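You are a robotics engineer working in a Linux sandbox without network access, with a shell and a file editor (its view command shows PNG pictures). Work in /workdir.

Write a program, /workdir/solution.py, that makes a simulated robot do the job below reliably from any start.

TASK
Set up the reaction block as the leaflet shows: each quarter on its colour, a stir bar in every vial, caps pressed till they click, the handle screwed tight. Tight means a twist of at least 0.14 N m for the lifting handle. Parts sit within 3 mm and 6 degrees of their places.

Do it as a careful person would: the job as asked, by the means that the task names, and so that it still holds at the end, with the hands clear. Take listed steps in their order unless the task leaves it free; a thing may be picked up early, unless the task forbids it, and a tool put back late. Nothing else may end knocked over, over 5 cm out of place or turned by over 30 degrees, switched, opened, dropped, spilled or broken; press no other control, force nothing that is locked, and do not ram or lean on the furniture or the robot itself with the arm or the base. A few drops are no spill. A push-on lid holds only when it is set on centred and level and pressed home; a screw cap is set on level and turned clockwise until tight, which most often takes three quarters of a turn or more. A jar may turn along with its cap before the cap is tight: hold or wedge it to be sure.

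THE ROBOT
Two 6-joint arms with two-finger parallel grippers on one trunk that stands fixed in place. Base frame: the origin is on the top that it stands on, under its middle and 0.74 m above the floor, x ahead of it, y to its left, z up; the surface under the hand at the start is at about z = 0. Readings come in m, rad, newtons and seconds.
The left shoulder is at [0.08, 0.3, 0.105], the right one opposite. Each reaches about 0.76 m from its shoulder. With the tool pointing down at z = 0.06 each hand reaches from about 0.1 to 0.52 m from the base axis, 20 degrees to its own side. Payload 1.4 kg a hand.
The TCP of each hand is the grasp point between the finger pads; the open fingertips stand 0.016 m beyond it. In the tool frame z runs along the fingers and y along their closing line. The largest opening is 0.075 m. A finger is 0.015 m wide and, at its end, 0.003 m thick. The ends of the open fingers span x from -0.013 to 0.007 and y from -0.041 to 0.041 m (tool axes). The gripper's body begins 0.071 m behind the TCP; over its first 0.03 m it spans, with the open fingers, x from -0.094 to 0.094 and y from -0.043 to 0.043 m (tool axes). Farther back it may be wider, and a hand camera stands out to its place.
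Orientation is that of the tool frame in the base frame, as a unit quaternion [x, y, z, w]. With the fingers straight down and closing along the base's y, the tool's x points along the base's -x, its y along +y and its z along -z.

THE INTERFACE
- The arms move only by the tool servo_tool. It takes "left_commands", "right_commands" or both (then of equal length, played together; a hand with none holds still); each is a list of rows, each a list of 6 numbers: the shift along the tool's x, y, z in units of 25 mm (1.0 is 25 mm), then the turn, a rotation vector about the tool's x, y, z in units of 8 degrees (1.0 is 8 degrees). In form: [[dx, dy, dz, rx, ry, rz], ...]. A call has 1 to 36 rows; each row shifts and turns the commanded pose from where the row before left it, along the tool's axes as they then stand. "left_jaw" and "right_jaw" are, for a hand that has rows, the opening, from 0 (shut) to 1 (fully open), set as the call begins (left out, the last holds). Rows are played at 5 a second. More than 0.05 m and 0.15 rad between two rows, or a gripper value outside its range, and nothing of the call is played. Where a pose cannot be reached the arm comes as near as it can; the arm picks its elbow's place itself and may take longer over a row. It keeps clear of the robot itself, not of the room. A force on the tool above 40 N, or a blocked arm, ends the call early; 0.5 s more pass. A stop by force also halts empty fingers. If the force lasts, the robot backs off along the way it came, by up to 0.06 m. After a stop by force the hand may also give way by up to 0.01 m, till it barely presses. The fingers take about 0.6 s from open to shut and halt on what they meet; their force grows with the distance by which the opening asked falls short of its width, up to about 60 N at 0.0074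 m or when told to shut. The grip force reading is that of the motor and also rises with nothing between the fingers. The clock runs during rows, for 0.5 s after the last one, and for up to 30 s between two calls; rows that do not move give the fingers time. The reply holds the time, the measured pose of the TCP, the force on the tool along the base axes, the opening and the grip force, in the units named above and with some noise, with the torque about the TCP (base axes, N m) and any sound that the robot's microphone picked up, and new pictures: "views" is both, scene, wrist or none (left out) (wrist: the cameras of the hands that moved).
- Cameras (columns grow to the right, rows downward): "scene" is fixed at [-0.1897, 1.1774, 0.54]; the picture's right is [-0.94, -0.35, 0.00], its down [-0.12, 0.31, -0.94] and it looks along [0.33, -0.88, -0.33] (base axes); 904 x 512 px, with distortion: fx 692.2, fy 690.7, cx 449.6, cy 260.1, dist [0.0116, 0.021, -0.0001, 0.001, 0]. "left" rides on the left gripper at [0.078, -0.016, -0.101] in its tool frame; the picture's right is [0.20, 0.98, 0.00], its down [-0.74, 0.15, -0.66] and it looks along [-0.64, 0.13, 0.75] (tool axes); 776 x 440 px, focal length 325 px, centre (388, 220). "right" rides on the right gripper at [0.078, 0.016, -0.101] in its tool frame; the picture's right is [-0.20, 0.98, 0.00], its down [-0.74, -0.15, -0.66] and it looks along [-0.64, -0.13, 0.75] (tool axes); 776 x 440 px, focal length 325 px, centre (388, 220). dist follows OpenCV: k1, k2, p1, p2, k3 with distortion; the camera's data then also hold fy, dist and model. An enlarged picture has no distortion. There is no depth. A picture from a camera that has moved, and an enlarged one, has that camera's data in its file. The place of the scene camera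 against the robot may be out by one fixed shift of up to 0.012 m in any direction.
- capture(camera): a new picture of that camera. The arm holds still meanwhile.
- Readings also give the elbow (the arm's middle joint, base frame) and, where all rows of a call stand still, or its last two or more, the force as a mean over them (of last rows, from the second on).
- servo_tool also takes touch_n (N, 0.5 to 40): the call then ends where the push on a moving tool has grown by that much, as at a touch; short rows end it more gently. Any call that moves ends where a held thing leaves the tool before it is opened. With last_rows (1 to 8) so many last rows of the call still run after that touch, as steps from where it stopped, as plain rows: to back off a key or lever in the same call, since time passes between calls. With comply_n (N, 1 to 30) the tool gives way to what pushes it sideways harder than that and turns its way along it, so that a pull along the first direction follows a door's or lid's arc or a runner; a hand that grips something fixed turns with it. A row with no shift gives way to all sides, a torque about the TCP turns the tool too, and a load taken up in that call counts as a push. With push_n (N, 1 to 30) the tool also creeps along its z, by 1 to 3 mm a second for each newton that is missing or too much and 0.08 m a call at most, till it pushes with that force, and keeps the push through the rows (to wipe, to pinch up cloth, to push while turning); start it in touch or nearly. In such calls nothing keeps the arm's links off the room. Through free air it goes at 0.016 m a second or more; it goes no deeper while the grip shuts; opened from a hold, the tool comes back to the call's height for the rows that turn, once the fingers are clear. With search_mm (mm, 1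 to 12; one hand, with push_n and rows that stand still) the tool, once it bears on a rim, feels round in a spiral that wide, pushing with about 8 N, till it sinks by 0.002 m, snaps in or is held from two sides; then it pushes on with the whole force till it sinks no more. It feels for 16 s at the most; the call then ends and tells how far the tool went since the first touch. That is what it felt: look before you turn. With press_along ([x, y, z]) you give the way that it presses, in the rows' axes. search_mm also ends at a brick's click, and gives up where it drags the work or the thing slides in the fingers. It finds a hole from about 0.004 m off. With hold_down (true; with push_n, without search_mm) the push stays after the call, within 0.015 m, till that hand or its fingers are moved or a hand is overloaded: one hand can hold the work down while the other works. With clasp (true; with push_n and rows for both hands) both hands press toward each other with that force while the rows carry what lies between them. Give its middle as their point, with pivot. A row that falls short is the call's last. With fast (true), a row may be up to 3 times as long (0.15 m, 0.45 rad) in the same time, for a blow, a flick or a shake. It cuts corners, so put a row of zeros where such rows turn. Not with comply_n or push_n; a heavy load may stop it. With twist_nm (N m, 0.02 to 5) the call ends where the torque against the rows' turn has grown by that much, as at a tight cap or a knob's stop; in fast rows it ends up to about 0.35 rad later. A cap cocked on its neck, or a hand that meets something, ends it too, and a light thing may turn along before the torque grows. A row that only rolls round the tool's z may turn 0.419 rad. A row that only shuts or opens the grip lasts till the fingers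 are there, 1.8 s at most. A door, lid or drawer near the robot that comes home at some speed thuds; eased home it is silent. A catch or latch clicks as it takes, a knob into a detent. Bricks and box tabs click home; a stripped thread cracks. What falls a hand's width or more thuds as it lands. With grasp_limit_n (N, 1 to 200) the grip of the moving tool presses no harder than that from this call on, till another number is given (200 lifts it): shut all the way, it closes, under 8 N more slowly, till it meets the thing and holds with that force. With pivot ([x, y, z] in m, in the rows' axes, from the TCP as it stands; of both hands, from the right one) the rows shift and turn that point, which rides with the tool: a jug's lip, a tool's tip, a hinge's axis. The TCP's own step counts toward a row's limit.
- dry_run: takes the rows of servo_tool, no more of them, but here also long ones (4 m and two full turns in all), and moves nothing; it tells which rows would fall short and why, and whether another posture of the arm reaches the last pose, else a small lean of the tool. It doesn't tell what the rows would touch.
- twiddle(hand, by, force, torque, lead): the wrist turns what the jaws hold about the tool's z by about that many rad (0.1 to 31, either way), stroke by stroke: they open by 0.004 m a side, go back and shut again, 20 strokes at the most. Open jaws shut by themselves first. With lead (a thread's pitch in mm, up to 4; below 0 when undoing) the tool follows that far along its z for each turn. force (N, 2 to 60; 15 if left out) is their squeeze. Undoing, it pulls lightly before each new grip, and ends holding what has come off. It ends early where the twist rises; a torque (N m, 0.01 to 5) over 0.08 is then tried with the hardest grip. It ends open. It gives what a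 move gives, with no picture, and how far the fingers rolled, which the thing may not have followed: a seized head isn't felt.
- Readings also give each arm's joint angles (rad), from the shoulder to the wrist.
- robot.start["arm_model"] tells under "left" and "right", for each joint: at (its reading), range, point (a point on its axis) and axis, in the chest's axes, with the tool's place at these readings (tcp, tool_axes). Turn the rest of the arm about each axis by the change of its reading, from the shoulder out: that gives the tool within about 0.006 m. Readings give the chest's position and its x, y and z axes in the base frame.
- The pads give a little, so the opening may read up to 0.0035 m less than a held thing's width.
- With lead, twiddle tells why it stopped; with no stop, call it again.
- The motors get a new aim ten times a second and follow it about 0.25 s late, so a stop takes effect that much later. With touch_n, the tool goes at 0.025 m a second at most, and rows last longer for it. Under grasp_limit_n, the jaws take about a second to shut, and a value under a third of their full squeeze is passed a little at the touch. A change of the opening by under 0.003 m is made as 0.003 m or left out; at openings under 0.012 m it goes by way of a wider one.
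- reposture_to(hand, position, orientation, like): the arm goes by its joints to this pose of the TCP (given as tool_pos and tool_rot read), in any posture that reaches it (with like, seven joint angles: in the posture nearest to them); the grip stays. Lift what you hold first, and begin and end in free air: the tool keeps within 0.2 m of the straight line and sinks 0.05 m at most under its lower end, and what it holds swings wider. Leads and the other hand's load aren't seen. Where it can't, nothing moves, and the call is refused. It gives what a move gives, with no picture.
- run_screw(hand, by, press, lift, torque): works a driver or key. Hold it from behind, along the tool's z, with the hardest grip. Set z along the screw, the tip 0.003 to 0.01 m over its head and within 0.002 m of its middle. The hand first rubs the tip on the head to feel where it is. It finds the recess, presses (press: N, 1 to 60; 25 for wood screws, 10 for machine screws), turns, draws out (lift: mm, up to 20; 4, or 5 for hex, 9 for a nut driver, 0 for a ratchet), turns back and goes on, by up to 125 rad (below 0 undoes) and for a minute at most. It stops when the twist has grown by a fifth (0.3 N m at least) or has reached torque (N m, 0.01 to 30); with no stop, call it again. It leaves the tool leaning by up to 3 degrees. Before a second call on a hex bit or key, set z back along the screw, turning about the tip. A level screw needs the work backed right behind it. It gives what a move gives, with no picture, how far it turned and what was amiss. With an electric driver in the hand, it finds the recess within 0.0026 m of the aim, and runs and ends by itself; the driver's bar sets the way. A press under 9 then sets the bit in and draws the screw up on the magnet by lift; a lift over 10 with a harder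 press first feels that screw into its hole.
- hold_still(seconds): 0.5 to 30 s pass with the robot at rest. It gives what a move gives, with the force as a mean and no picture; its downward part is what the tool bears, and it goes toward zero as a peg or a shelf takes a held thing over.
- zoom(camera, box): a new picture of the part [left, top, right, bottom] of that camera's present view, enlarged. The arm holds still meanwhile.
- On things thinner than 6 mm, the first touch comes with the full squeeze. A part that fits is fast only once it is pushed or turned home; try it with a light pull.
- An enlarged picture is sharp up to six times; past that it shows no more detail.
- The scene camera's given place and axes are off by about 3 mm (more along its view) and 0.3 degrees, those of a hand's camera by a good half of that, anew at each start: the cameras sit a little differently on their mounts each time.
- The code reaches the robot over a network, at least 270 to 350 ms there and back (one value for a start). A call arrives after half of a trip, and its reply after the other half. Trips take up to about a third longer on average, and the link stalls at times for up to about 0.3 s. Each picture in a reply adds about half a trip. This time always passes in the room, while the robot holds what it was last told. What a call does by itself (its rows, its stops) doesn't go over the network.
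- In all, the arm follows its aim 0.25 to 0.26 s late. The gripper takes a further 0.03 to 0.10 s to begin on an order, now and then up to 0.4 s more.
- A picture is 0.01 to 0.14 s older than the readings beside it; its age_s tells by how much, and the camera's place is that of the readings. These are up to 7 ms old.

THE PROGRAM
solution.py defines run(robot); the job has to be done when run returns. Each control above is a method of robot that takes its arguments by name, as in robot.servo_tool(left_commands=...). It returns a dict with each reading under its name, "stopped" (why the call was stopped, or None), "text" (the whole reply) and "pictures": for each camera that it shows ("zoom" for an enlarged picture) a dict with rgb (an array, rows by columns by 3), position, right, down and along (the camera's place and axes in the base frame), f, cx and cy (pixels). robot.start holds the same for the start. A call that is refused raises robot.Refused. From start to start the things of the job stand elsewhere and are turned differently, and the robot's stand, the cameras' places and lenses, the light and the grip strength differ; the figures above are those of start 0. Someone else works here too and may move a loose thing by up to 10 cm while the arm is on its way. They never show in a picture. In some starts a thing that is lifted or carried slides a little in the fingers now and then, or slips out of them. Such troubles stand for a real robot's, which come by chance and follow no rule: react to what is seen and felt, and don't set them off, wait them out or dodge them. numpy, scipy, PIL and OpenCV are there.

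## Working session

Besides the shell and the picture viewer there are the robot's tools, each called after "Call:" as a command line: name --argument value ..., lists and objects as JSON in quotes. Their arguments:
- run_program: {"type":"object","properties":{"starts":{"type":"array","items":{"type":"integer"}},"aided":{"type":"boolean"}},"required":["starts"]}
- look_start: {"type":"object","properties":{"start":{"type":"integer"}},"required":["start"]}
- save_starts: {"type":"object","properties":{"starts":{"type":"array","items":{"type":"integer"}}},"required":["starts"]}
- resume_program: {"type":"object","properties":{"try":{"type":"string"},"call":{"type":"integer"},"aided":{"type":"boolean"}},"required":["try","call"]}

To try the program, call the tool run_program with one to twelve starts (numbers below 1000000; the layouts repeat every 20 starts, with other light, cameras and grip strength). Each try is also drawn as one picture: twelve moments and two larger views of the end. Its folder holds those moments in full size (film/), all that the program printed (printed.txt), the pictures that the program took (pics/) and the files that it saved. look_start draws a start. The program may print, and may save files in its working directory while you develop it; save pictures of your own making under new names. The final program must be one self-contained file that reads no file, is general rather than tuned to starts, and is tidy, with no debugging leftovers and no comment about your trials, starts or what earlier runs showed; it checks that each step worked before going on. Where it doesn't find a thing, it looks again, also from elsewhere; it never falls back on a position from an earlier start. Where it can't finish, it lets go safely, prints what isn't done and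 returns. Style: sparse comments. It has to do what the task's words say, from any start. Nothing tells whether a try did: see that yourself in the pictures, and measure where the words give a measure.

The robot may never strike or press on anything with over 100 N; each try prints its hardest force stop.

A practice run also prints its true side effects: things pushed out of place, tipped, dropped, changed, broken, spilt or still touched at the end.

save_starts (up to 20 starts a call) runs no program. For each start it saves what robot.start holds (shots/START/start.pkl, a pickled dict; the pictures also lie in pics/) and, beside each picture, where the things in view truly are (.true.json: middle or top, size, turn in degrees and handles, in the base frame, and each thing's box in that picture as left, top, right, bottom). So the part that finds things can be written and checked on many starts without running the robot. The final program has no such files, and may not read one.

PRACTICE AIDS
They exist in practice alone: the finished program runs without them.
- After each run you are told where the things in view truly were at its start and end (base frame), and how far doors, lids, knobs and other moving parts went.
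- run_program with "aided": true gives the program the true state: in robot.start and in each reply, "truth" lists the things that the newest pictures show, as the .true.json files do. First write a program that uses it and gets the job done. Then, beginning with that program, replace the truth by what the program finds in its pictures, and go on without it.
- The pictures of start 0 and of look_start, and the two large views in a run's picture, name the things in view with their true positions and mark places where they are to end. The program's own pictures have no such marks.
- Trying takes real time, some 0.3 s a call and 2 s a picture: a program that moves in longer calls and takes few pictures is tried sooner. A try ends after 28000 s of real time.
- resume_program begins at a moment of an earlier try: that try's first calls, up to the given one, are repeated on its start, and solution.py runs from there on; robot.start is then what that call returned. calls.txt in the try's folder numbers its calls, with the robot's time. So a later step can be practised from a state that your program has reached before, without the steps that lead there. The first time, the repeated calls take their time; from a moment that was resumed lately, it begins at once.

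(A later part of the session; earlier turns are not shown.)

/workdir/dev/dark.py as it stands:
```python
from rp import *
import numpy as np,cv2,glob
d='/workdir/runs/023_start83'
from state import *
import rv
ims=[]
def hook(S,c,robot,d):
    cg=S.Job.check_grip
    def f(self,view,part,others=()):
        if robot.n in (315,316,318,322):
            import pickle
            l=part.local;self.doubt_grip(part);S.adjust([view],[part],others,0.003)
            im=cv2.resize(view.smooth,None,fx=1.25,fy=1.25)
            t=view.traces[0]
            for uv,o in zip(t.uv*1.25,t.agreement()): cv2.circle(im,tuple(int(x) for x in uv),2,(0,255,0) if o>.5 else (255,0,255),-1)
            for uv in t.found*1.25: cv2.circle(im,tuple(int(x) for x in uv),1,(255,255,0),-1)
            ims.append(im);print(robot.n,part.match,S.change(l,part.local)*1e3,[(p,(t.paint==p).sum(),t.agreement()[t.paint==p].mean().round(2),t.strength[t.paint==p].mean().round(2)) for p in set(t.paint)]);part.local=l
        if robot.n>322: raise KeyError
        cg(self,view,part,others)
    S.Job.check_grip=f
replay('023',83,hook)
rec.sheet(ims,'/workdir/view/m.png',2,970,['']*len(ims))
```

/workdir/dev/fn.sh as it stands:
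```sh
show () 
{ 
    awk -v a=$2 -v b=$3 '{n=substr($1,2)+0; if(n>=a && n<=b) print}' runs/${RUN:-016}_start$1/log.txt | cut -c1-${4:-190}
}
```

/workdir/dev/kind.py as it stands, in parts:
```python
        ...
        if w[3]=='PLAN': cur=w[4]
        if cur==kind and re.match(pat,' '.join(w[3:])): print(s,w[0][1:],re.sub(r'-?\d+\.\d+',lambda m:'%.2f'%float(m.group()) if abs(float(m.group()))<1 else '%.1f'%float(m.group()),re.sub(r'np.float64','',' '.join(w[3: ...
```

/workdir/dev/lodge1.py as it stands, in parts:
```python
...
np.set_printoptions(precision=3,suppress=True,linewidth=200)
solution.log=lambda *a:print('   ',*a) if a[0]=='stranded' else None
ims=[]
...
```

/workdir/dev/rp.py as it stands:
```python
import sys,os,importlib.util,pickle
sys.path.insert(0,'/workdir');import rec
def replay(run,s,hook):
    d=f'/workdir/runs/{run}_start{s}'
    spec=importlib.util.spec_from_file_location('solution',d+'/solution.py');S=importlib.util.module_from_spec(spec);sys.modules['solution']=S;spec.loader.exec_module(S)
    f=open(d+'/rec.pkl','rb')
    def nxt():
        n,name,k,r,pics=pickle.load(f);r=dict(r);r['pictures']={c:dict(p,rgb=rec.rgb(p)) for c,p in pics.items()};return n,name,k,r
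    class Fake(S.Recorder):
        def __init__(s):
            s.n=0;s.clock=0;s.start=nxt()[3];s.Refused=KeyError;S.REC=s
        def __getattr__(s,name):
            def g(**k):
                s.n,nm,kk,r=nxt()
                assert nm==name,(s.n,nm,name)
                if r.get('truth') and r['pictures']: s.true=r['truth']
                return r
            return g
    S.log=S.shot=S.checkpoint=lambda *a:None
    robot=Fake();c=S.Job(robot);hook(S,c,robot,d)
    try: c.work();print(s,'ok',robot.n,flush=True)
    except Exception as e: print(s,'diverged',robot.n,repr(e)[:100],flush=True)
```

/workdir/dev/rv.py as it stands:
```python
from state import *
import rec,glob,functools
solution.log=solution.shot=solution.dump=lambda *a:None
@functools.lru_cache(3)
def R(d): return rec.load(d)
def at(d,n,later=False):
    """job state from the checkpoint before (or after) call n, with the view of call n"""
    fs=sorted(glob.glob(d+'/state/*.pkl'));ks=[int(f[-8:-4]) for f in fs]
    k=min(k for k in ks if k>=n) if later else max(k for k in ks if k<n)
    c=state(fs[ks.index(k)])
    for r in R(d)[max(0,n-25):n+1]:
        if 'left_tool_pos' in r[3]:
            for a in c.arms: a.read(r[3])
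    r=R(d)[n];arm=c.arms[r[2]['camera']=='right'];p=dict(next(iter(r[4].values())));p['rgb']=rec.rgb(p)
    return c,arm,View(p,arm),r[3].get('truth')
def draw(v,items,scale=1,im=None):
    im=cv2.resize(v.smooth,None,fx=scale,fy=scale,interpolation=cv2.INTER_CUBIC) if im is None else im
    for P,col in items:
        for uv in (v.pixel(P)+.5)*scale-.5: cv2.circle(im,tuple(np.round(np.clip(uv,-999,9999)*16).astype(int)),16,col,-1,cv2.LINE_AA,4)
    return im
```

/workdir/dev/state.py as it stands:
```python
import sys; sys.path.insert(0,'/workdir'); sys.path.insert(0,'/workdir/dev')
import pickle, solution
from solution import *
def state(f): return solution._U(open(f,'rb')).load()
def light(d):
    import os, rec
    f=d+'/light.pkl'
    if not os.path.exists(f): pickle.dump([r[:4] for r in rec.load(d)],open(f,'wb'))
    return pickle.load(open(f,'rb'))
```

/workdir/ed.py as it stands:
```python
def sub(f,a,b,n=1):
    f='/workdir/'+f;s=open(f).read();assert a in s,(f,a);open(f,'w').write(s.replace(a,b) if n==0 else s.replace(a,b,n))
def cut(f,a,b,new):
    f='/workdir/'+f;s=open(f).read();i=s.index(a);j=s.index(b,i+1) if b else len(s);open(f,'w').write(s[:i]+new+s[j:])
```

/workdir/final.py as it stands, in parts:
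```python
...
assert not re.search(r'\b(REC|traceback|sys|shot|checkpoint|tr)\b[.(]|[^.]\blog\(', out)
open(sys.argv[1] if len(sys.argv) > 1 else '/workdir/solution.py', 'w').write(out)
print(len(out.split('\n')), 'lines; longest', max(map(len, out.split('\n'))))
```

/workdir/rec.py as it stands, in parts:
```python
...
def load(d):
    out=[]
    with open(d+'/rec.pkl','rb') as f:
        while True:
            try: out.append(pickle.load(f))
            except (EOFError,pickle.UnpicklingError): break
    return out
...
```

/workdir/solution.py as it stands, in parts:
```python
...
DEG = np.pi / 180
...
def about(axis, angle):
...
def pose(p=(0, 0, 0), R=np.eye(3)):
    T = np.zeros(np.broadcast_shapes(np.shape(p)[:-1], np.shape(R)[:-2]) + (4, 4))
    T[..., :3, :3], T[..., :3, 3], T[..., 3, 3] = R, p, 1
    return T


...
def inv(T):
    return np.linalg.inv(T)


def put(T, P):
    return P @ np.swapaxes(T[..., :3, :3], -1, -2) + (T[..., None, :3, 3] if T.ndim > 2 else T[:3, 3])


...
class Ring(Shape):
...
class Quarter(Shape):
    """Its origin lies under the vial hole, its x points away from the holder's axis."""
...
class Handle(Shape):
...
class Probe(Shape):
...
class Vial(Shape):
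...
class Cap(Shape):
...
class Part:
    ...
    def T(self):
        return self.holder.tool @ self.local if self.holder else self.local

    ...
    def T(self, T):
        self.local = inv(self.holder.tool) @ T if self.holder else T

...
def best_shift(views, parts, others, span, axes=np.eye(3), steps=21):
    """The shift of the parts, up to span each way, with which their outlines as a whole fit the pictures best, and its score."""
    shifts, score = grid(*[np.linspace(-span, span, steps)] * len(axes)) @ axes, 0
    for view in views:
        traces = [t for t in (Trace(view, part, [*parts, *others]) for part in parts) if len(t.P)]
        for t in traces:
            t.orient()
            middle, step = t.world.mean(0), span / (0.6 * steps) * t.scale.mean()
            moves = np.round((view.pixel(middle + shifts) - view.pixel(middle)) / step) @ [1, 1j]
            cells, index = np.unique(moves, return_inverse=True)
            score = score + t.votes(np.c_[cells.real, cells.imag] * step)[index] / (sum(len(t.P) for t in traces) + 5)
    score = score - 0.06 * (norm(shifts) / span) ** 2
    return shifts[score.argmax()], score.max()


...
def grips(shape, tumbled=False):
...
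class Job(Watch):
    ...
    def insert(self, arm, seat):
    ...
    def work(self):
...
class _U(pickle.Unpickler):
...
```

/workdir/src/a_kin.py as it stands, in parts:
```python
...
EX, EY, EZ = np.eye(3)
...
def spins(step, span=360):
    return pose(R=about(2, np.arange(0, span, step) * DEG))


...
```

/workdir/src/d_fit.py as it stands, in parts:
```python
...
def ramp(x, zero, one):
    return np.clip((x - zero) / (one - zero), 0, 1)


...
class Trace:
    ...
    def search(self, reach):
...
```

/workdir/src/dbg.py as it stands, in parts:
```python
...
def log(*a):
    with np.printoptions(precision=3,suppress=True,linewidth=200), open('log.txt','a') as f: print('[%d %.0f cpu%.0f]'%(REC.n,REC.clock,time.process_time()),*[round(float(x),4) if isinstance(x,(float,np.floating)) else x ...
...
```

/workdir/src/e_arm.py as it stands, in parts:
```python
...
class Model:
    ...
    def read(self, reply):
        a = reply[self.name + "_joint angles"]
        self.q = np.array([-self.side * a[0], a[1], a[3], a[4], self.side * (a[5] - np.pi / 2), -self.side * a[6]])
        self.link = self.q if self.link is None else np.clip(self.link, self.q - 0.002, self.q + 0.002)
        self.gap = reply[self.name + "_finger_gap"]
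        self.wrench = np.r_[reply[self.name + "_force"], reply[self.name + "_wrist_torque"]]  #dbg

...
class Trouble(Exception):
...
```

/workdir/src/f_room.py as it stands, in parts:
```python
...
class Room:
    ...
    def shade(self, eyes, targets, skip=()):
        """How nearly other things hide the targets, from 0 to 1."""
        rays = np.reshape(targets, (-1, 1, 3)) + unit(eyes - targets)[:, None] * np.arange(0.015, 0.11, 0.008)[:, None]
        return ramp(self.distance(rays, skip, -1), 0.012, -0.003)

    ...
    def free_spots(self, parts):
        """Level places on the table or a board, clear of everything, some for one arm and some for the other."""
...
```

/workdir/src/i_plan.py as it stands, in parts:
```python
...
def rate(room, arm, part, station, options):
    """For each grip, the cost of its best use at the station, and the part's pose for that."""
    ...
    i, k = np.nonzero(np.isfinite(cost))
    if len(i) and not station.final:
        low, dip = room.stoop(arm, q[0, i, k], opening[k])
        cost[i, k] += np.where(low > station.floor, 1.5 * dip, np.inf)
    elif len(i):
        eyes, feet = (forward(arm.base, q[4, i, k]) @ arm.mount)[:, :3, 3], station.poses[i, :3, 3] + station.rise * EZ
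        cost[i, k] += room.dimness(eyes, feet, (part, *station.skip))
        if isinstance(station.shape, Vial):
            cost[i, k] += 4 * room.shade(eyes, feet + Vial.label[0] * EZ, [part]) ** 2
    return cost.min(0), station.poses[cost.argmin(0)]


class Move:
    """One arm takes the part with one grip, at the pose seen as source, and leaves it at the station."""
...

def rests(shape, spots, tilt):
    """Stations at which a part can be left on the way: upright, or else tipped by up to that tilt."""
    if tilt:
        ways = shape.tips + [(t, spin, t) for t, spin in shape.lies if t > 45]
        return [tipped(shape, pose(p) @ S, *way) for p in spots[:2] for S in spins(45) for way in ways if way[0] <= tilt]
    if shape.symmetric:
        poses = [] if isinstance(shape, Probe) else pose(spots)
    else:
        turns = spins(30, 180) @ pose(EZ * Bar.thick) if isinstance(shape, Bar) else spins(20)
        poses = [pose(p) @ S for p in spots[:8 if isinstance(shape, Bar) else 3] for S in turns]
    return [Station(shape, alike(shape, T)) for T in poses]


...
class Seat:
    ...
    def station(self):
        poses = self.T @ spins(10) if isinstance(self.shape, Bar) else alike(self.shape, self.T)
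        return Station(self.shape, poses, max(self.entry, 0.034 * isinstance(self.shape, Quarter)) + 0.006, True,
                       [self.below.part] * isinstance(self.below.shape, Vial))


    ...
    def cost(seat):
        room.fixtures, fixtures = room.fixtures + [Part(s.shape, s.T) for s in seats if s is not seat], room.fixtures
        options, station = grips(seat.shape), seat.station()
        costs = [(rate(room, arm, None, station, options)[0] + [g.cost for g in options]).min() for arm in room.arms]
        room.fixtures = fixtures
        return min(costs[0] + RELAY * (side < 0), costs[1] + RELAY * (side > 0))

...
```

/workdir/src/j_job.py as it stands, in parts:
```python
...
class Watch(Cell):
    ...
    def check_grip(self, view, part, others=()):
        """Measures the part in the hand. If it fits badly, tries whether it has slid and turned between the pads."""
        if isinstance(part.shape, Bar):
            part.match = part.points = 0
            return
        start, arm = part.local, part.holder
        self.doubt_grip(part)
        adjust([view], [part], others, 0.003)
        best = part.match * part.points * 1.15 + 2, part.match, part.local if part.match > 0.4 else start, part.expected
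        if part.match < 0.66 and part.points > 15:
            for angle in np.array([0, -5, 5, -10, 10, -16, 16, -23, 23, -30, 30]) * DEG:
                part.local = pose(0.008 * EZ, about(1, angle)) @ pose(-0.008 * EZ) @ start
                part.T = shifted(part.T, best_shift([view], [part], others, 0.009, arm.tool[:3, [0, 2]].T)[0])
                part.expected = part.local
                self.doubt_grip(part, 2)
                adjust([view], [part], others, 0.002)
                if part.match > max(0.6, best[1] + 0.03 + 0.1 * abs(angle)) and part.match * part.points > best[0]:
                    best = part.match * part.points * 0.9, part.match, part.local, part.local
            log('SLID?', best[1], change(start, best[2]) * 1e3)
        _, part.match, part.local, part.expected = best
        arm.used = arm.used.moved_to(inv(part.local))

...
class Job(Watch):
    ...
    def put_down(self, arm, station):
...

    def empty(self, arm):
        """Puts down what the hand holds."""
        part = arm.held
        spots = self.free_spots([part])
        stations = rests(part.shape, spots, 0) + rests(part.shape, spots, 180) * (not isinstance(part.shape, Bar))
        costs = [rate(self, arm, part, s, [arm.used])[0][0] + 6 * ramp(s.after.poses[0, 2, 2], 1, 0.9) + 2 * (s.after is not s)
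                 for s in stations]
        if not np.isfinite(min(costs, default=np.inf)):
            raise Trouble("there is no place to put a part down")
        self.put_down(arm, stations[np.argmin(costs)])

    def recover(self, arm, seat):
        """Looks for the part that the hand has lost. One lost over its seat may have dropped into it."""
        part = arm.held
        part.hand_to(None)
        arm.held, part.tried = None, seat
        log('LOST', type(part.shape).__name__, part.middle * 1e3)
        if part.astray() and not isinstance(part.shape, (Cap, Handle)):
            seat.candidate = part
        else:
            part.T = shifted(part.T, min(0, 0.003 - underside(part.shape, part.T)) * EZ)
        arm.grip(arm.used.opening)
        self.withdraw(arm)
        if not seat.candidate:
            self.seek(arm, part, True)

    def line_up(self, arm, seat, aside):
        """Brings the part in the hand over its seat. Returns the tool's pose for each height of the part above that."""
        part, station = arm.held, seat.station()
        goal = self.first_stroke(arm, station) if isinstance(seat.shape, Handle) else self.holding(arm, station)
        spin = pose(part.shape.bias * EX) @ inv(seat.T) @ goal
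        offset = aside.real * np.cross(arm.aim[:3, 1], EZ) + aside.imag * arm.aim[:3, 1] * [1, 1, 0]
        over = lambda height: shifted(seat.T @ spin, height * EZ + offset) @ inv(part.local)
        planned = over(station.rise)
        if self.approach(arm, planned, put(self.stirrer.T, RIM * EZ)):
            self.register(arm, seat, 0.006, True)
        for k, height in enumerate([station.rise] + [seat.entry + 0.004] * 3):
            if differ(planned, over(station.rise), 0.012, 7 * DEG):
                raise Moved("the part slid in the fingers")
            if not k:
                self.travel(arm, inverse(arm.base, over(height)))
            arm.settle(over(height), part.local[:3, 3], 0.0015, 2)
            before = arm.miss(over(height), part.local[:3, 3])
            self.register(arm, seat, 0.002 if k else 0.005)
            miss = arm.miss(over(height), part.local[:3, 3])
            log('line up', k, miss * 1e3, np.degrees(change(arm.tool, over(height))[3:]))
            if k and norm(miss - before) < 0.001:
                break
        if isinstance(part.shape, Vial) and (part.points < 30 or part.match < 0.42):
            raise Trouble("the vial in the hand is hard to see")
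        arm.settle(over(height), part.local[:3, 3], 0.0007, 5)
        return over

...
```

View /workdir/view/m.png

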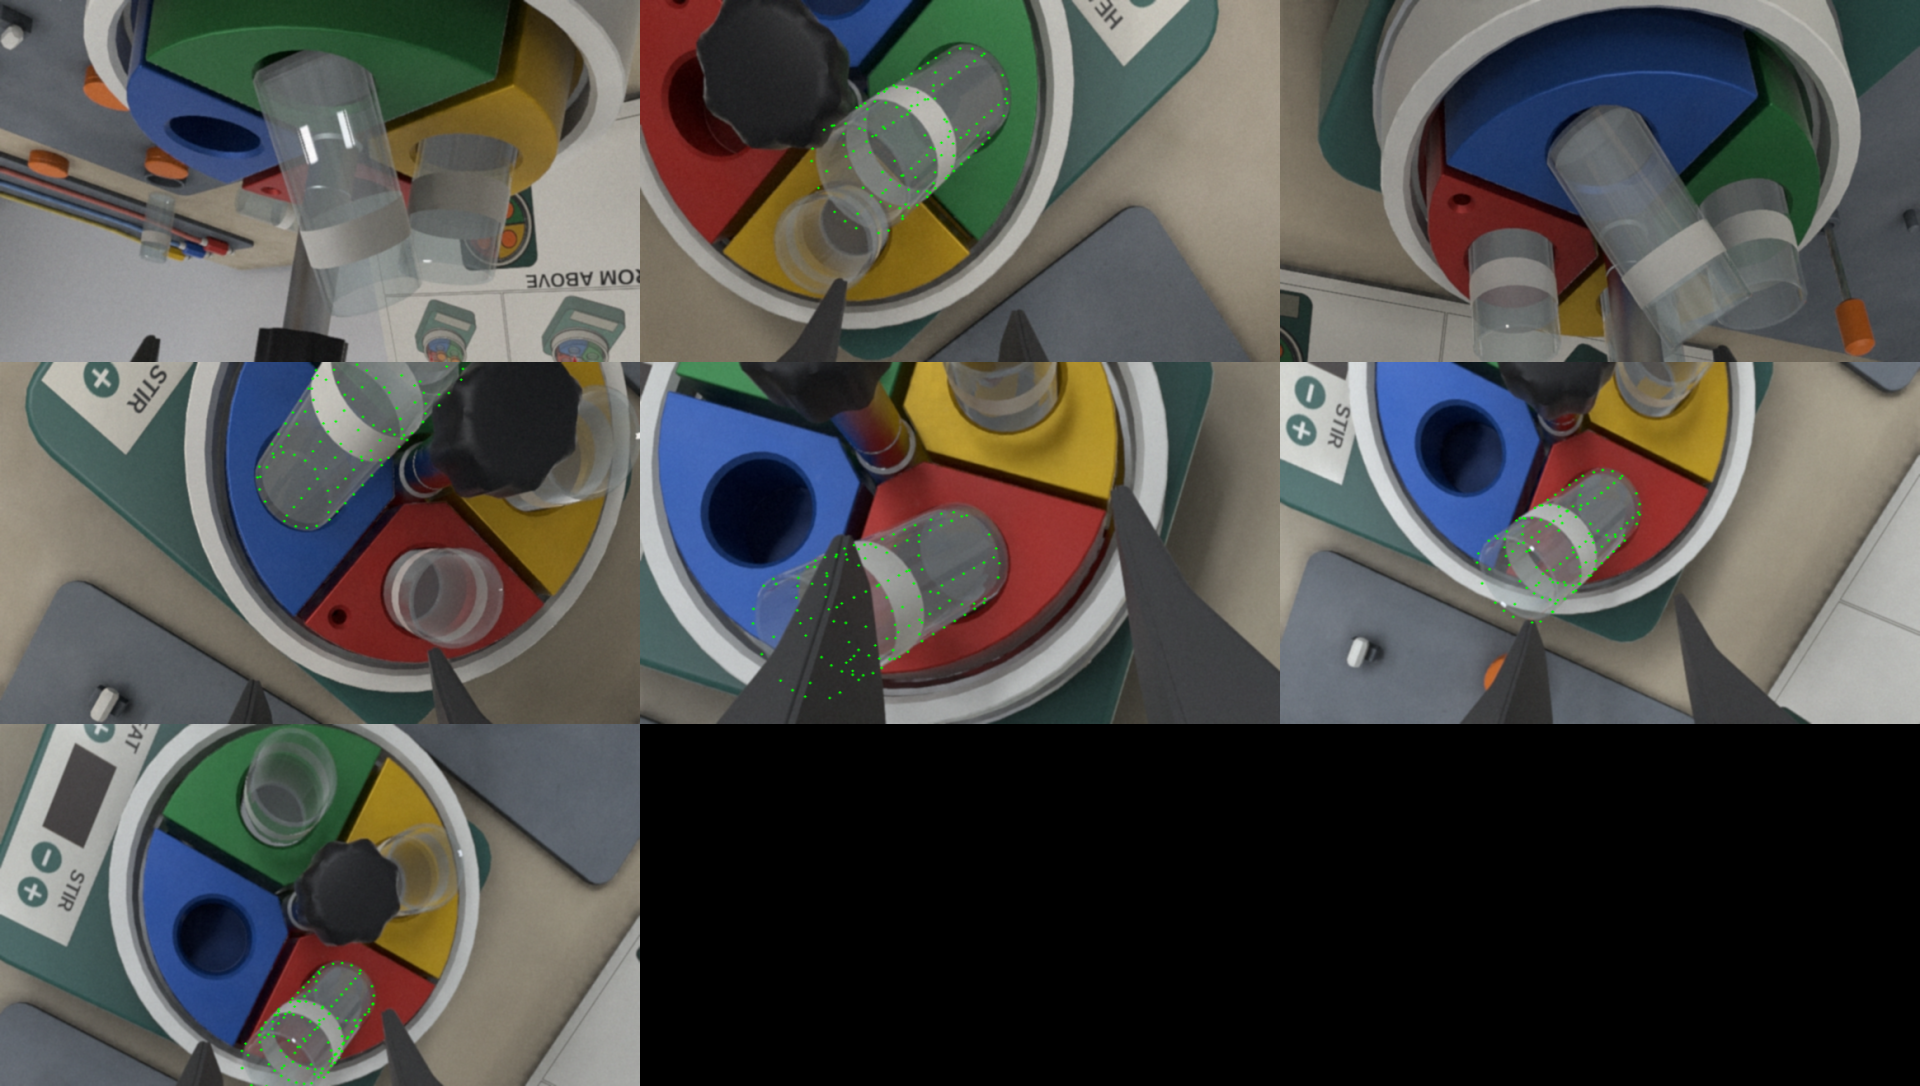

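```bash
cd /workdir/dev; cat > rp2.py <<'E'
import sys,os,importlib.util,pickle
sys.path.insert(0,'/workdir');import rec
def replay(run,s,n0,hook,own=True):
    """replay from checkpoint n0 with the run's own code or the current build"""
    d=f'/workdir/runs/{run}_start{s}'
    spec=importlib.util.spec_from_file_location('solution',(d if own else '/workdir')+'/solution.py');S=importlib.util.module_from_spec(spec);sys.modules['solution']=S;spec.loader.exec_module(S)
    f=open(d+'/rec.pkl','rb')
    def nxt():
        n,name,k,r,pics=pickle.load(f);r=dict(r);r['pictures']={c:dict(p,rgb=rec.rgb(p)) for c,p in pics.items()};return n,name,k,r
    class Fake(S.Recorder):
        def __init__(s):
            s.n=0;s.clock=0;s.start=nxt()[3];s.Refused=KeyError;S.REC=s
            while s.n<n0: s.n=pickle.load(f)[0]
        def __getattr__(s,name):
            def g(**k):
                s.n,nm,kk,r=nxt()
                assert nm==name,(s.n,nm,name)
                if r.get('truth') and r['pictures']: s.true=r['truth']
                return r
            return g
    S.log=S.shot=S.checkpoint=lambda *a:None
    robot=Fake();c=S._U(open(d+'/state/%04d.pkl'%n0,'rb')).load();c.prepare=lambda:None;hook(S,c,robot,d)
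    try: c.work();print(s,'ok',robot.n,flush=True)
    except Exception as e: print(s,'ended',robot.n,repr(e)[:100],flush=True)
    return S,c
E
sed -i "s/from rp import \*/from rp2 import */; s/replay('023',83,hook)/replay('023',83,302,hook)/; /^from state/d; /^import rv/d" dark.py; python3 dark.py | sed 's/np.float64//g; s/np.str_//g; s/np.int64//g'
```

```text
315 0.39716631590199575 [ 1.39696149  1.04913599 -1.864783   -0.56876059 -5.99368179  2.66356587] [(('band'), (23), (0.62), (0.23)), (('shiny'), (43), (0.3), (0.14))]
316 0.3797789270898324 [ 1.12843082  1.01708747 -1.45540183 -0.81671699 -7.7883534   3.55186205] [(('band'), (23), (0.6), (0.21)), (('shiny'), (43), (0.29), (0.14))]
318 0.5991716337591111 [ 0.15112101  0.91605188 -0.20104536 -0.43114836 -4.06962932  2.16116005] [(('band'), (25), (0.84), (0.29)), (('shiny'), (27), (0.44), (0.18))]
322 0.37278912002303444 [ 0.17387732 -0.07276866 -0.23609264 -0.35534236  3.66415113  1.26200001] [(('band'), (25), (0.66), (0.23)), (('shiny'), (44), (0.23), (0.12))]
83 ended 324 KeyError()
```

View /workdir/view/m.png

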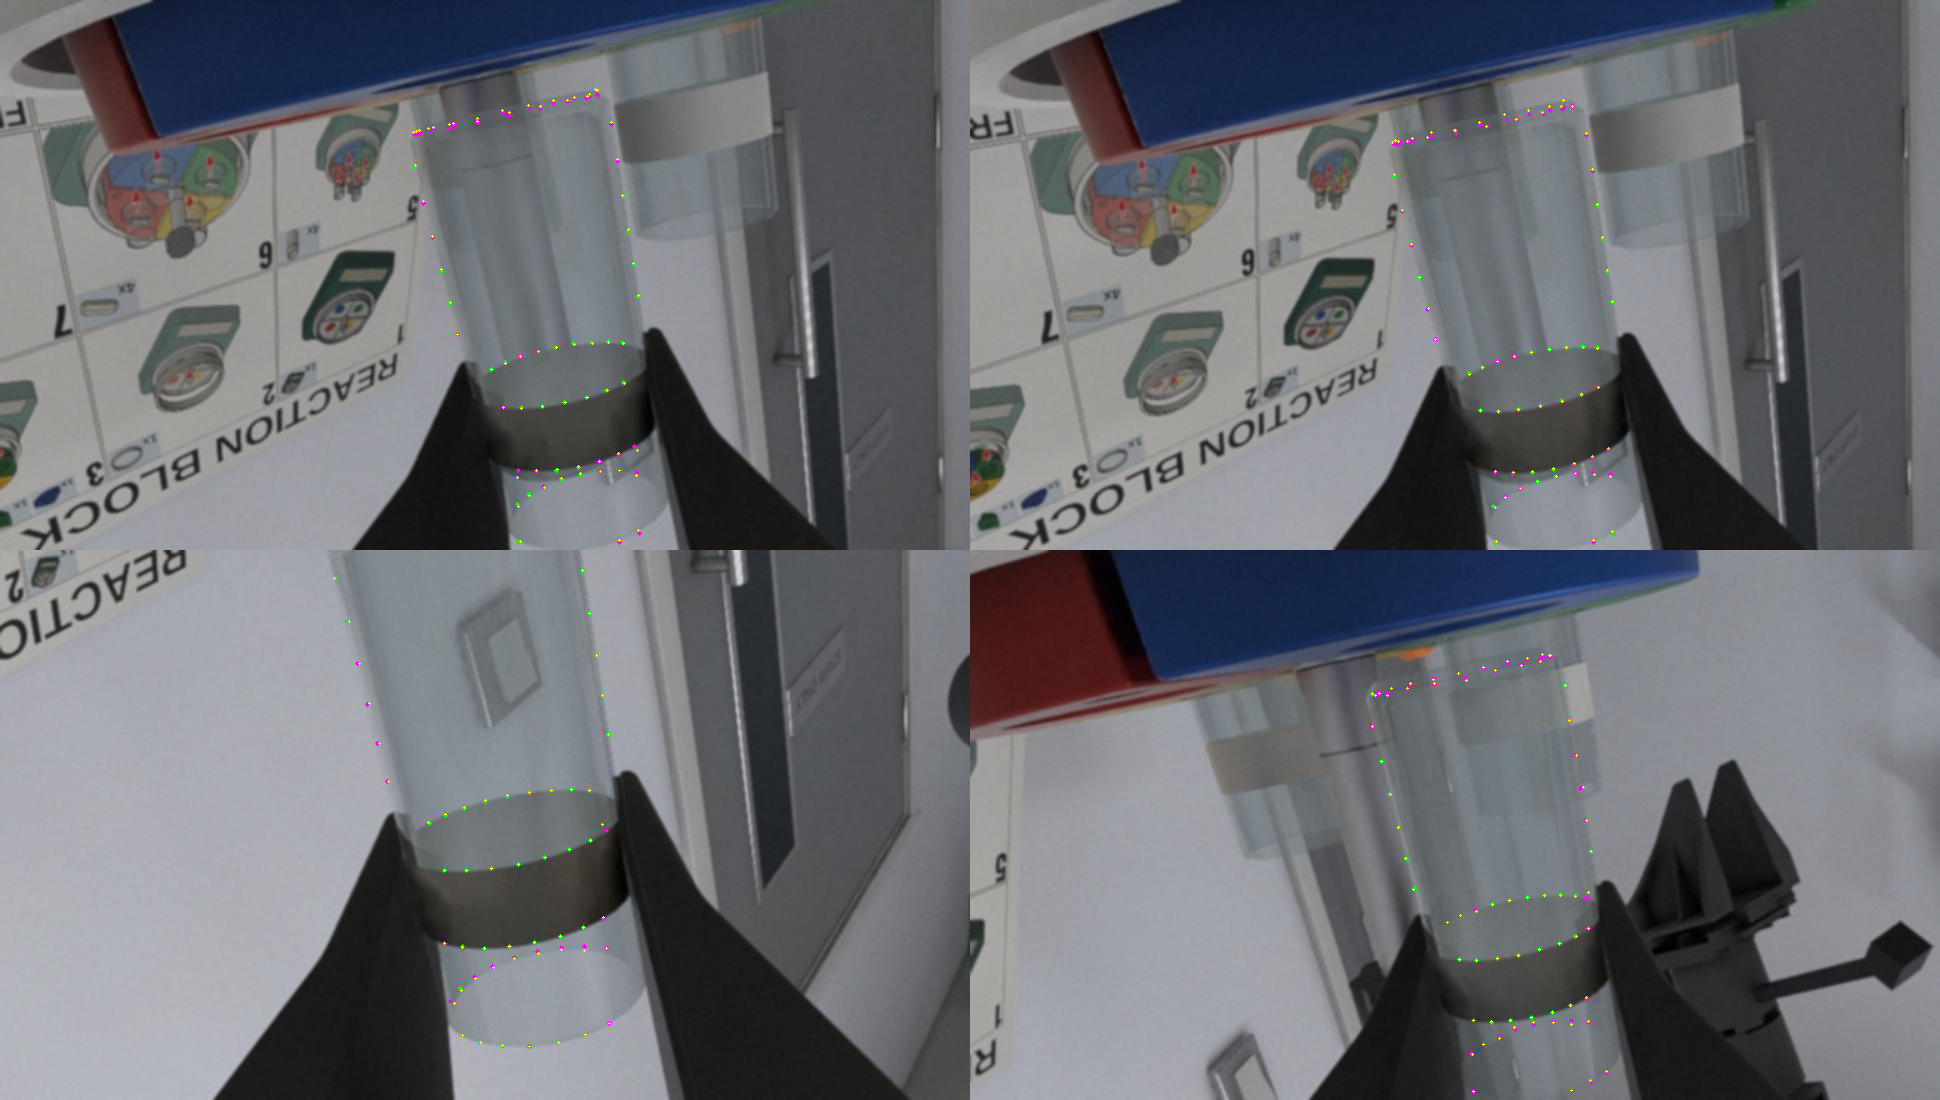

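```bash
cd /workdir; source dev/fn.sh; RUN=023 show 86 190 262 150 | grep -vE "sink|inspect" | head -60; cd dev; cat > nop.py <<'E'
from rp2 import *
import numpy as np
np.set_printoptions(precision=4,suppress=True,linewidth=200)
def hook(S,c,robot,d):
    e=S.Job.empty
    def f(self,arm):
        if robot.n<338: return e(self,arm)
        part=arm.held;spots=self.free_spots([part]);print(spots,arm.used.T,part.local)
        for lower in (0,0.002,0.004,0.008):
            st=S.rests(part.shape,spots,0)+S.rests(part.shape,spots,180)
            for s in st: s.floor-=lower
            cs=np.array([S.rate(self,arm,part,s,[arm.used])[0][0] for s in st]);print(lower,len(cs),np.isfinite(cs).sum(),cs.min())
        raise KeyError
    S.Job.empty=f
replay('023',83,302,hook)
E
python3 nop.py
```

```text
[194 374 cpu32] at grasp [0.85  0.641 0.482] [0.85  0.641 0.482] [-0.9   0.2   1.2  -0.03  0.01 -0.06]
[195 376 cpu32] gap 0.0268 0.028
[197 380 cpu32] STOPPED stopped in row 5 (left hand): the held thing left the tool; the commanded pose is now the measured one
[197 380 cpu32] LOST Handle [365.938 236.055 152.411]
[202 387 cpu32] seek 0 None None
[204 391 cpu34] seek 1 (array([0.347, 0.284, 0.011]), np.float64(81.16394898745249), np.float64(0.81)) None
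[204 391 cpu35] PLAN Handle black 2.0376 left [346.575 284.214  10.708] tilt 75.0  [342.309  73.814 102.833]
[212 405 cpu35] at grasp [ 0.498  1.1   -0.648] [ 0.498  1.1   -0.648] [ 2.4   2.3   2.4   0.01  0.07 -0.04]
[213 407 cpu35] gap 0.0272 0.028
[218 417 cpu36] align 0.0 cam [ 0. -0. -0.  0.  0.  0.]
[221 426 cpu38] follow holder [np.float64(0.97), np.float64(0.89)] [  0.282   1.304   0.     -2.103 -11.194  -0.195]
[221 426 cpu38] TROUBLE the holder was not where it had been
[223 429 cpu38] align 0.8442 cam [ -0.313   2.57   -0.557 -23.791  -4.656  -0.258]
[223 429 cpu38] held 0.9279 63 [ -0.794  -1.217   0.289   4.256   4.722 -16.97 ] TR [nan nan nan] tilt -1/93
[226 437 cpu38] align 0.0 cam [ 0.  0.  0.  0.  0. -0.]
[229 446 cpu40] follow holder [np.float64(0.97), np.float64(0.89)] [-0.232 -0.159  0.     0.     0.    -0.881]
[229 446 cpu40] TROUBLE the holder was not where it had been
[231 449 cpu41] align 0.8889 cam [ -0.446   2.461  -0.698 -18.681  -2.272   1.65 ]
[231 449 cpu41] held 0.9306 63 [-0.004  0.306  0.043 -0.816 -3.305  4.119] TR [nan nan nan] tilt -1/94
[235 458 cpu41] align 0.0 cam [ 0. -0. -0.  0.  0.  0.]
[238 467 cpu43] follow holder [np.float64(0.95), np.float64(0.87)] [-0.004 -0.1    0.     0.     0.    -1.843]
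[238 467 cpu43] TROUBLE the holder was not where it had been
[240 469 cpu43] align 0.9022 cam [ -0.055   1.891  -0.511 -26.512  -2.013  -0.428]
[240 469 cpu43] held 0.9398 63 [ 0.059  0.214 -0.175 -0.885  2.582  3.255] TR [nan nan nan] tilt -1/96
[243 477 cpu43] align 0.0 cam [ 0. -0.  0.  0.  0.  0.]
[246 486 cpu45] follow holder [np.float64(0.96), np.float64(0.88)] [-0.132 -0.303  0.    -0.    -0.    -0.588]
[246 486 cpu45] TROUBLE the holder was not where it had been
[248 489 cpu46] align 0.889 cam [ -0.267   2.29   -0.361 -13.84   -2.828   1.218]
[248 489 cpu46] held 0.9274 63 [ 0.043  0.137 -0.021 -0.487  0.788  1.797] TR [nan nan nan] tilt -1/95
[251 497 cpu46] align 0.0 cam [ 0. -0.  0.  0.  0.  0.]
[254 506 cpu48] follow holder [np.float64(0.96), np.float64(0.88)] [ 0.09  -0.123  0.    -0.    -0.    -1.286]
[254 506 cpu48] TROUBLE the holder was not where it had been
[256 508 cpu48] align 0.8818 cam [ -0.422   1.211  -0.298 -23.154  -2.431  -3.238]
[256 508 cpu48] held 0.9226 62 [ 0.009  0.167  0.083 -0.306 -0.367  1.18 ] TR [nan nan nan] tilt -1/96
[258 515 cpu48] align 0.0 cam [ 0. -0. -0.  0.  0.  0.]
[261 524 cpu50] follow holder [np.float64(0.95), np.float64(0.87)] [-0.131  0.545  0.    -0.    -0.     0.621]
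[261 524 cpu50] TROUBLE the holder was not where it had been
[[ 0.112  0.016  0.   ]
 [ 0.324  0.36   0.006]
 [ 0.288 -0.124  0.006]
 [ 0.104  0.108  0.   ]
 [ 0.344  0.448  0.006]
 [ 0.316 -0.212  0.006]
 [ 0.104 -0.144  0.   ]
 [ 0.424  0.     0.   ]] [[-0.2608 -0.0002  0.9654 -0.0021]
 [-0.0003  1.      0.0001 -0.0013]
 [-0.9654 -0.0002 -0.2608  0.0463]
 [ 0.      0.      0.      1.    ]] [[-0.2608 -0.0003 -0.9654  0.0442]
 [-0.0002  1.     -0.0002  0.0013]
 [ 0.9654  0.0001 -0.2608  0.0141]
 [ 0.      0.      0.      1.    ]]
0 24 0 inf
0.002 24 1 3.1808928393430516
0.004 24 1 3.1808928393430516
0.008 24 1 3.1808928393430516
83 ended 338 KeyError()
```

```bash
cd /workdir; cat > /tmp/q.py <<'E'
import sys;sys.path.insert(0,'/workdir')
from solution import *
mount=pose([0.0776, -0.016, -0.101], about(2, (90 - 11.72) * DEG) @ about(0, -41.07 * DEG))
for sh in (Handle(),Probe(),Vial(),Cap(),Ring(),Quarter('red')):
    out={}
    for g in grips(sh):
        Q=put(inv(g.T@mount),np.array([0,0,-.01]));out[(round(np.degrees(np.arctan2(g.T[0,2],-g.T[2,2]))),round(g.T[2,3],2))]=round(Q[1]/Q[2],2)
    print(type(sh).__name__,{k:float(v) for k,v in out.items()} if not isinstance(sh,(Vial,Quarter,Cap)) else (min(out.values()),max(out.values()),[(k,float(v)) for k,v in out.items() if abs(v)>.5]))
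E
python3 /tmp/q.py | sed 's/np.float64//g'; grep -hE "PLAN (Handle|Probe)" runs/0{17,18,20,21,23}*/log.txt | grep -v relay | sed -E 's/.*PLAN (\w+).*tilt ([0-9.]+).*/\1 \2/' | sort | uniq -c
```

```text
Handle {(-30, (0.07)): -0.13, (-23, (0.07)): -0.17, (-15, (0.07)): -0.22, (-7, (0.07)): -0.27, (0, (0.07)): -0.32, (7, (0.07)): -0.37, (15, (0.07)): -0.42, (23, (0.07)): -0.48, (30, (0.07)): -0.52, (38, (0.07)): -0.56, (45, (0.07)): -0.6, (53, (0.07)): -0.64, (60, (0.06)): -0.67, (68, (0.06)): -0.7, (75, (0.06)): -0.72, (82, (0.06)): -0.73, (90, (0.06)): -0.72}
Probe {(-30, (0.09)): -0.14, (-23, (0.09)): -0.19, (-15, (0.09)): -0.25, (-7, (0.09)): -0.31, (0, (0.09)): -0.37, (7, (0.09)): -0.43, (15, (0.09)): -0.49, (23, (0.09)): -0.56, (30, (0.09)): -0.62, (38, (0.09)): -0.68, (45, (0.09)): -0.75, (53, (0.09)): -0.81, (60, (0.09)): -0.88, (68, (0.09)): -0.94, (75, (0.08)): -1.0, (82, (0.08)): -1.05, (90, (0.08)): -1.09}
Vial ((-0.55), (0.32), [((45, (0.06)), -0.53), ((53, (0.06)), -0.55), ((68, (0.05)), -0.53), ((75, (0.05)), -0.53)])
Cap ((-0.25), (-0.05), [])
Ring {(0, (0.03)): -0.24}
Quarter ((-0.4), (-0.18), [])
     57 Handle 22.5
      9 Handle 30.0
      1 Handle 37.5
      5 Handle 60.0
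      2 Handle 75.0
     13 Probe 22.5
     64 Probe 30.0
      7 Probe 37.5
      3 Probe 45.0
      2 Probe 75.0
```

```bash
cd /workdir; python3 - <<'E'
import re,glob
for f in sorted(sum((glob.glob('/workdir/runs/%s_*/log.txt'%r) for r in ('017','018','020','021','023')),[])):
    L=open(f).read().split('\n')
    for i,l in enumerate(L):
        m=re.search(r'PLAN (Handle|Probe) \w+ ([\d.]+).*tilt ([\d.]+)',l)
        if m and 'relay' not in l and float(m.group(3))>(31 if m.group(1)=='Handle' else 31):
            j=next((k for k in range(i+1,len(L)) if 'PLAN' in L[k]),len(L));seg='\n'.join(L[i:j])
            print(f.split('/')[-2],l[:5],m.group(1),m.group(2),m.group(3)[:4],'align',re.findall(r'align ([\d.]{3,4})',seg)[:7],'troubles',seg.count('TROUBLE'),'lowered',re.findall(r'lowered (\S+)',seg),'strokes',len(re.findall(r'\] stroke ',seg)))
E
```

```text
017_start24 [614  Probe 0.9257 37.5 align ['0.74', '0.75', '0.73', '0.75', '0.79'] troubles 0 lowered ['-0.001'] strokes 0
017_start26 [635  Probe 1.1206 45.0 align ['0.74', '0.72', '0.73', '0.75'] troubles 0 lowered ['-0.0012'] strokes 0
018_start44 [661  Probe 0.909 37.5 align ['0.73', '0.73', '0.75', '0.78'] troubles 0 lowered ['0.0004'] strokes 0
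018_start45 [614  Probe 1.037 37.5 align ['0.79', '0.78', '0.82'] troubles 0 lowered ['0.0005'] strokes 0
018_start48 [614  Probe 1.1625 37.5 align ['0.74', '0.79', '0.80', '0.78', '0.79', '0.80'] troubles 0 lowered ['-0.0004'] strokes 0
020_start64 [640  Probe 0.9283 37.5 align ['0.79', '0.80', '0.78', '0.79'] troubles 0 lowered ['0.002'] strokes 0
020_start65 [622  Probe 1.1528 45.0 align ['0.74', '0.72', '0.75'] troubles 0 lowered ['-0.002'] strokes 0
021_start103 [221  Handle 3.556 60.0 align [] troubles 1 lowered [] strokes 0
021_start103 [229  Handle 3.7658 75.0 align [] troubles 0 lowered [] strokes 0
021_start104 [711  Probe 0.9215 37.5 align [] troubles 0 lowered [] strokes 0
021_start106 [240  Handle 1.8823 60.0 align [] troubles 0 lowered [] strokes 0
021_start106 [255  Handle 1.8925 60.0 align ['0.78', '0.78', '0.79', '0.77'] troubles 1 lowered ['0.0032'] strokes 167
021_start108 [630  Probe 2.4208 75.0 align ['0.65', '0.68', '0.67', '0.52'] troubles 0 lowered ['0.0011'] strokes 0
021_start118 [851  Probe 3.7271 75.0 align ['0.73', '0.77', '0.73', '0.73', '0.75', '0.58'] troubles 0 lowered ['-0.0004'] strokes 0
023_start76 [195  Handle 1.8175 60.0 align ['0.81', '0.84'] troubles 1 lowered ['0.0067'] strokes 0
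023_start84 [661  Probe 0.9003 37.5 align ['0.76', '0.75', '0.76', '0.80'] troubles 0 lowered ['0.0008'] strokes 0
023_start85 [670  Probe 1.1609 45.0 align ['0.73', '0.72', '0.75'] troubles 0 lowered ['-0.0018'] strokes 0
023_start86 [204  Handle 2.0376 75.0 align ['0.0', '0.84', '0.0', '0.88', '0.0', '0.90', '0.0'] troubles 8 lowered ['0.0041'] strokes 0
023_start86 [281  Handle 0.9203 37.5 align ['0.87', '0.88', '0.87'] troubles 0 lowered ['0.0037'] strokes 14
023_start87 [195  Handle 1.8539 60.0 align ['0.75', '0.77', '0.80'] troubles 1 lowered ['0.0063'] strokes 0
```

```bash
cd /workdir; python3 - <<'E'
import sys;sys.path.insert(0,'/workdir')
from ed import sub,cut
sub('src/i_plan.py','''            cost[i, k] += 4 * room.shade(eyes, feet + Vial.label[0] * EZ, [part]) ** 2
''','''            cost[i, k] += 4 * room.shade(eyes, feet + Vial.label[0] * EZ, [part]) ** 2
        if isinstance(station.shape, Handle):
            # From a hand that is nearly level the camera looks over the holder.
            cost[i, k] += 4 * ramp(tools[i, k, 2, 2], -0.5, -0.35)
''')
sub('src/i_plan.py','''def rests(shape, spots, tilt):''','''def rests(shape, spots, tilt, most=2):''')
sub('src/i_plan.py','''for p in spots[:2] for S in spins(45)''','''for p in spots[:most] for S in spins(45)''')
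cut('src/j_job.py','''    def empty(self, arm):''','''    def recover(self''','''    def empty(self, arm):
        """Puts down what the hand holds. If need be, the fingertips meet the ground a little before the part does."""
        part = arm.held
        spots = self.free_spots([part])
        for most, slack in ((2, 0), (8, 0.005)):
            stations = rests(part.shape, spots, 0) + rests(part.shape, spots, 180, most) * (not isinstance(part.shape, Bar))
            for s in stations:
                s.floor -= slack
            costs = [rate(self, arm, part, s, [arm.used])[0][0] + 6 * ramp(s.after.poses[0, 2, 2], 1, 0.9) + 2 * (s.after is not s)
                     for s in stations]
            if np.isfinite(min(costs, default=np.inf)):
                return self.put_down(arm, stations[np.argmin(costs)])
        raise Trouble("there is no place to put a part down")

''')
sub('src/j_job.py','''part.local if part.match > 0.4 else start, part.expected''','''part.local if part.match > faint else start, part.expected''')
sub('src/j_job.py','''        start, arm = part.local, part.holder
''','''        start, arm, faint = part.local, part.holder, 0.4 if part.shape.opaque else 0.3
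''')
sub('src/j_job.py','''(part.points < 30 or part.match < 0.42)''','''(part.points < 30 or part.match < 0.3)''')
E
grep -n "opaque" src/*.py | head; grep -n "def empty" -A16 src/j_job.py | tail -6; cat ed.py
```

```text
src/b_shapes.py:49:    opaque, symmetric, paint, lean, spin, rise, sway, count = True, True, "steel", 4 * DEG, 1e-4, 0.0035, 1.2 * DEG, 1
src/b_shapes.py:173:    outer, height, label, opaque, paint = 0.0137, 0.0617, (0.0378, 0.0478), False, "label"
src/g_find.py:200:        scores = np.where(norm(ends - ends[k]).max(1) < (apart or np.clip(shape.bound, 0.016, 0.022 if shape.opaque else 0.03)), -9, scores)
src/j_job.py:118:        start, arm, faint = part.local, part.holder, 0.4 if part.shape.opaque else 0.3
376-                return self.put_down(arm, stations[np.argmin(costs)])
377-        raise Trouble("there is no place to put a part down")
378-
379-    def recover(self, arm, seat):
380-        """Looks for the part that the hand has lost. One lost over its seat may have dropped into it."""
381-        part = arm.held
def sub(f,a,b,n=1):
    f='/workdir/'+f;s=open(f).read();assert a in s,(f,a);open(f,'w').write(s.replace(a,b) if n==0 else s.replace(a,b,n))
def cut(f,a,b,new):
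    f='/workdir/'+f;s=open(f).read();i=s.index(a);j=s.index(b,i+1) if b else len(s);open(f,'w').write(s[:i]+new+s[j:])
```

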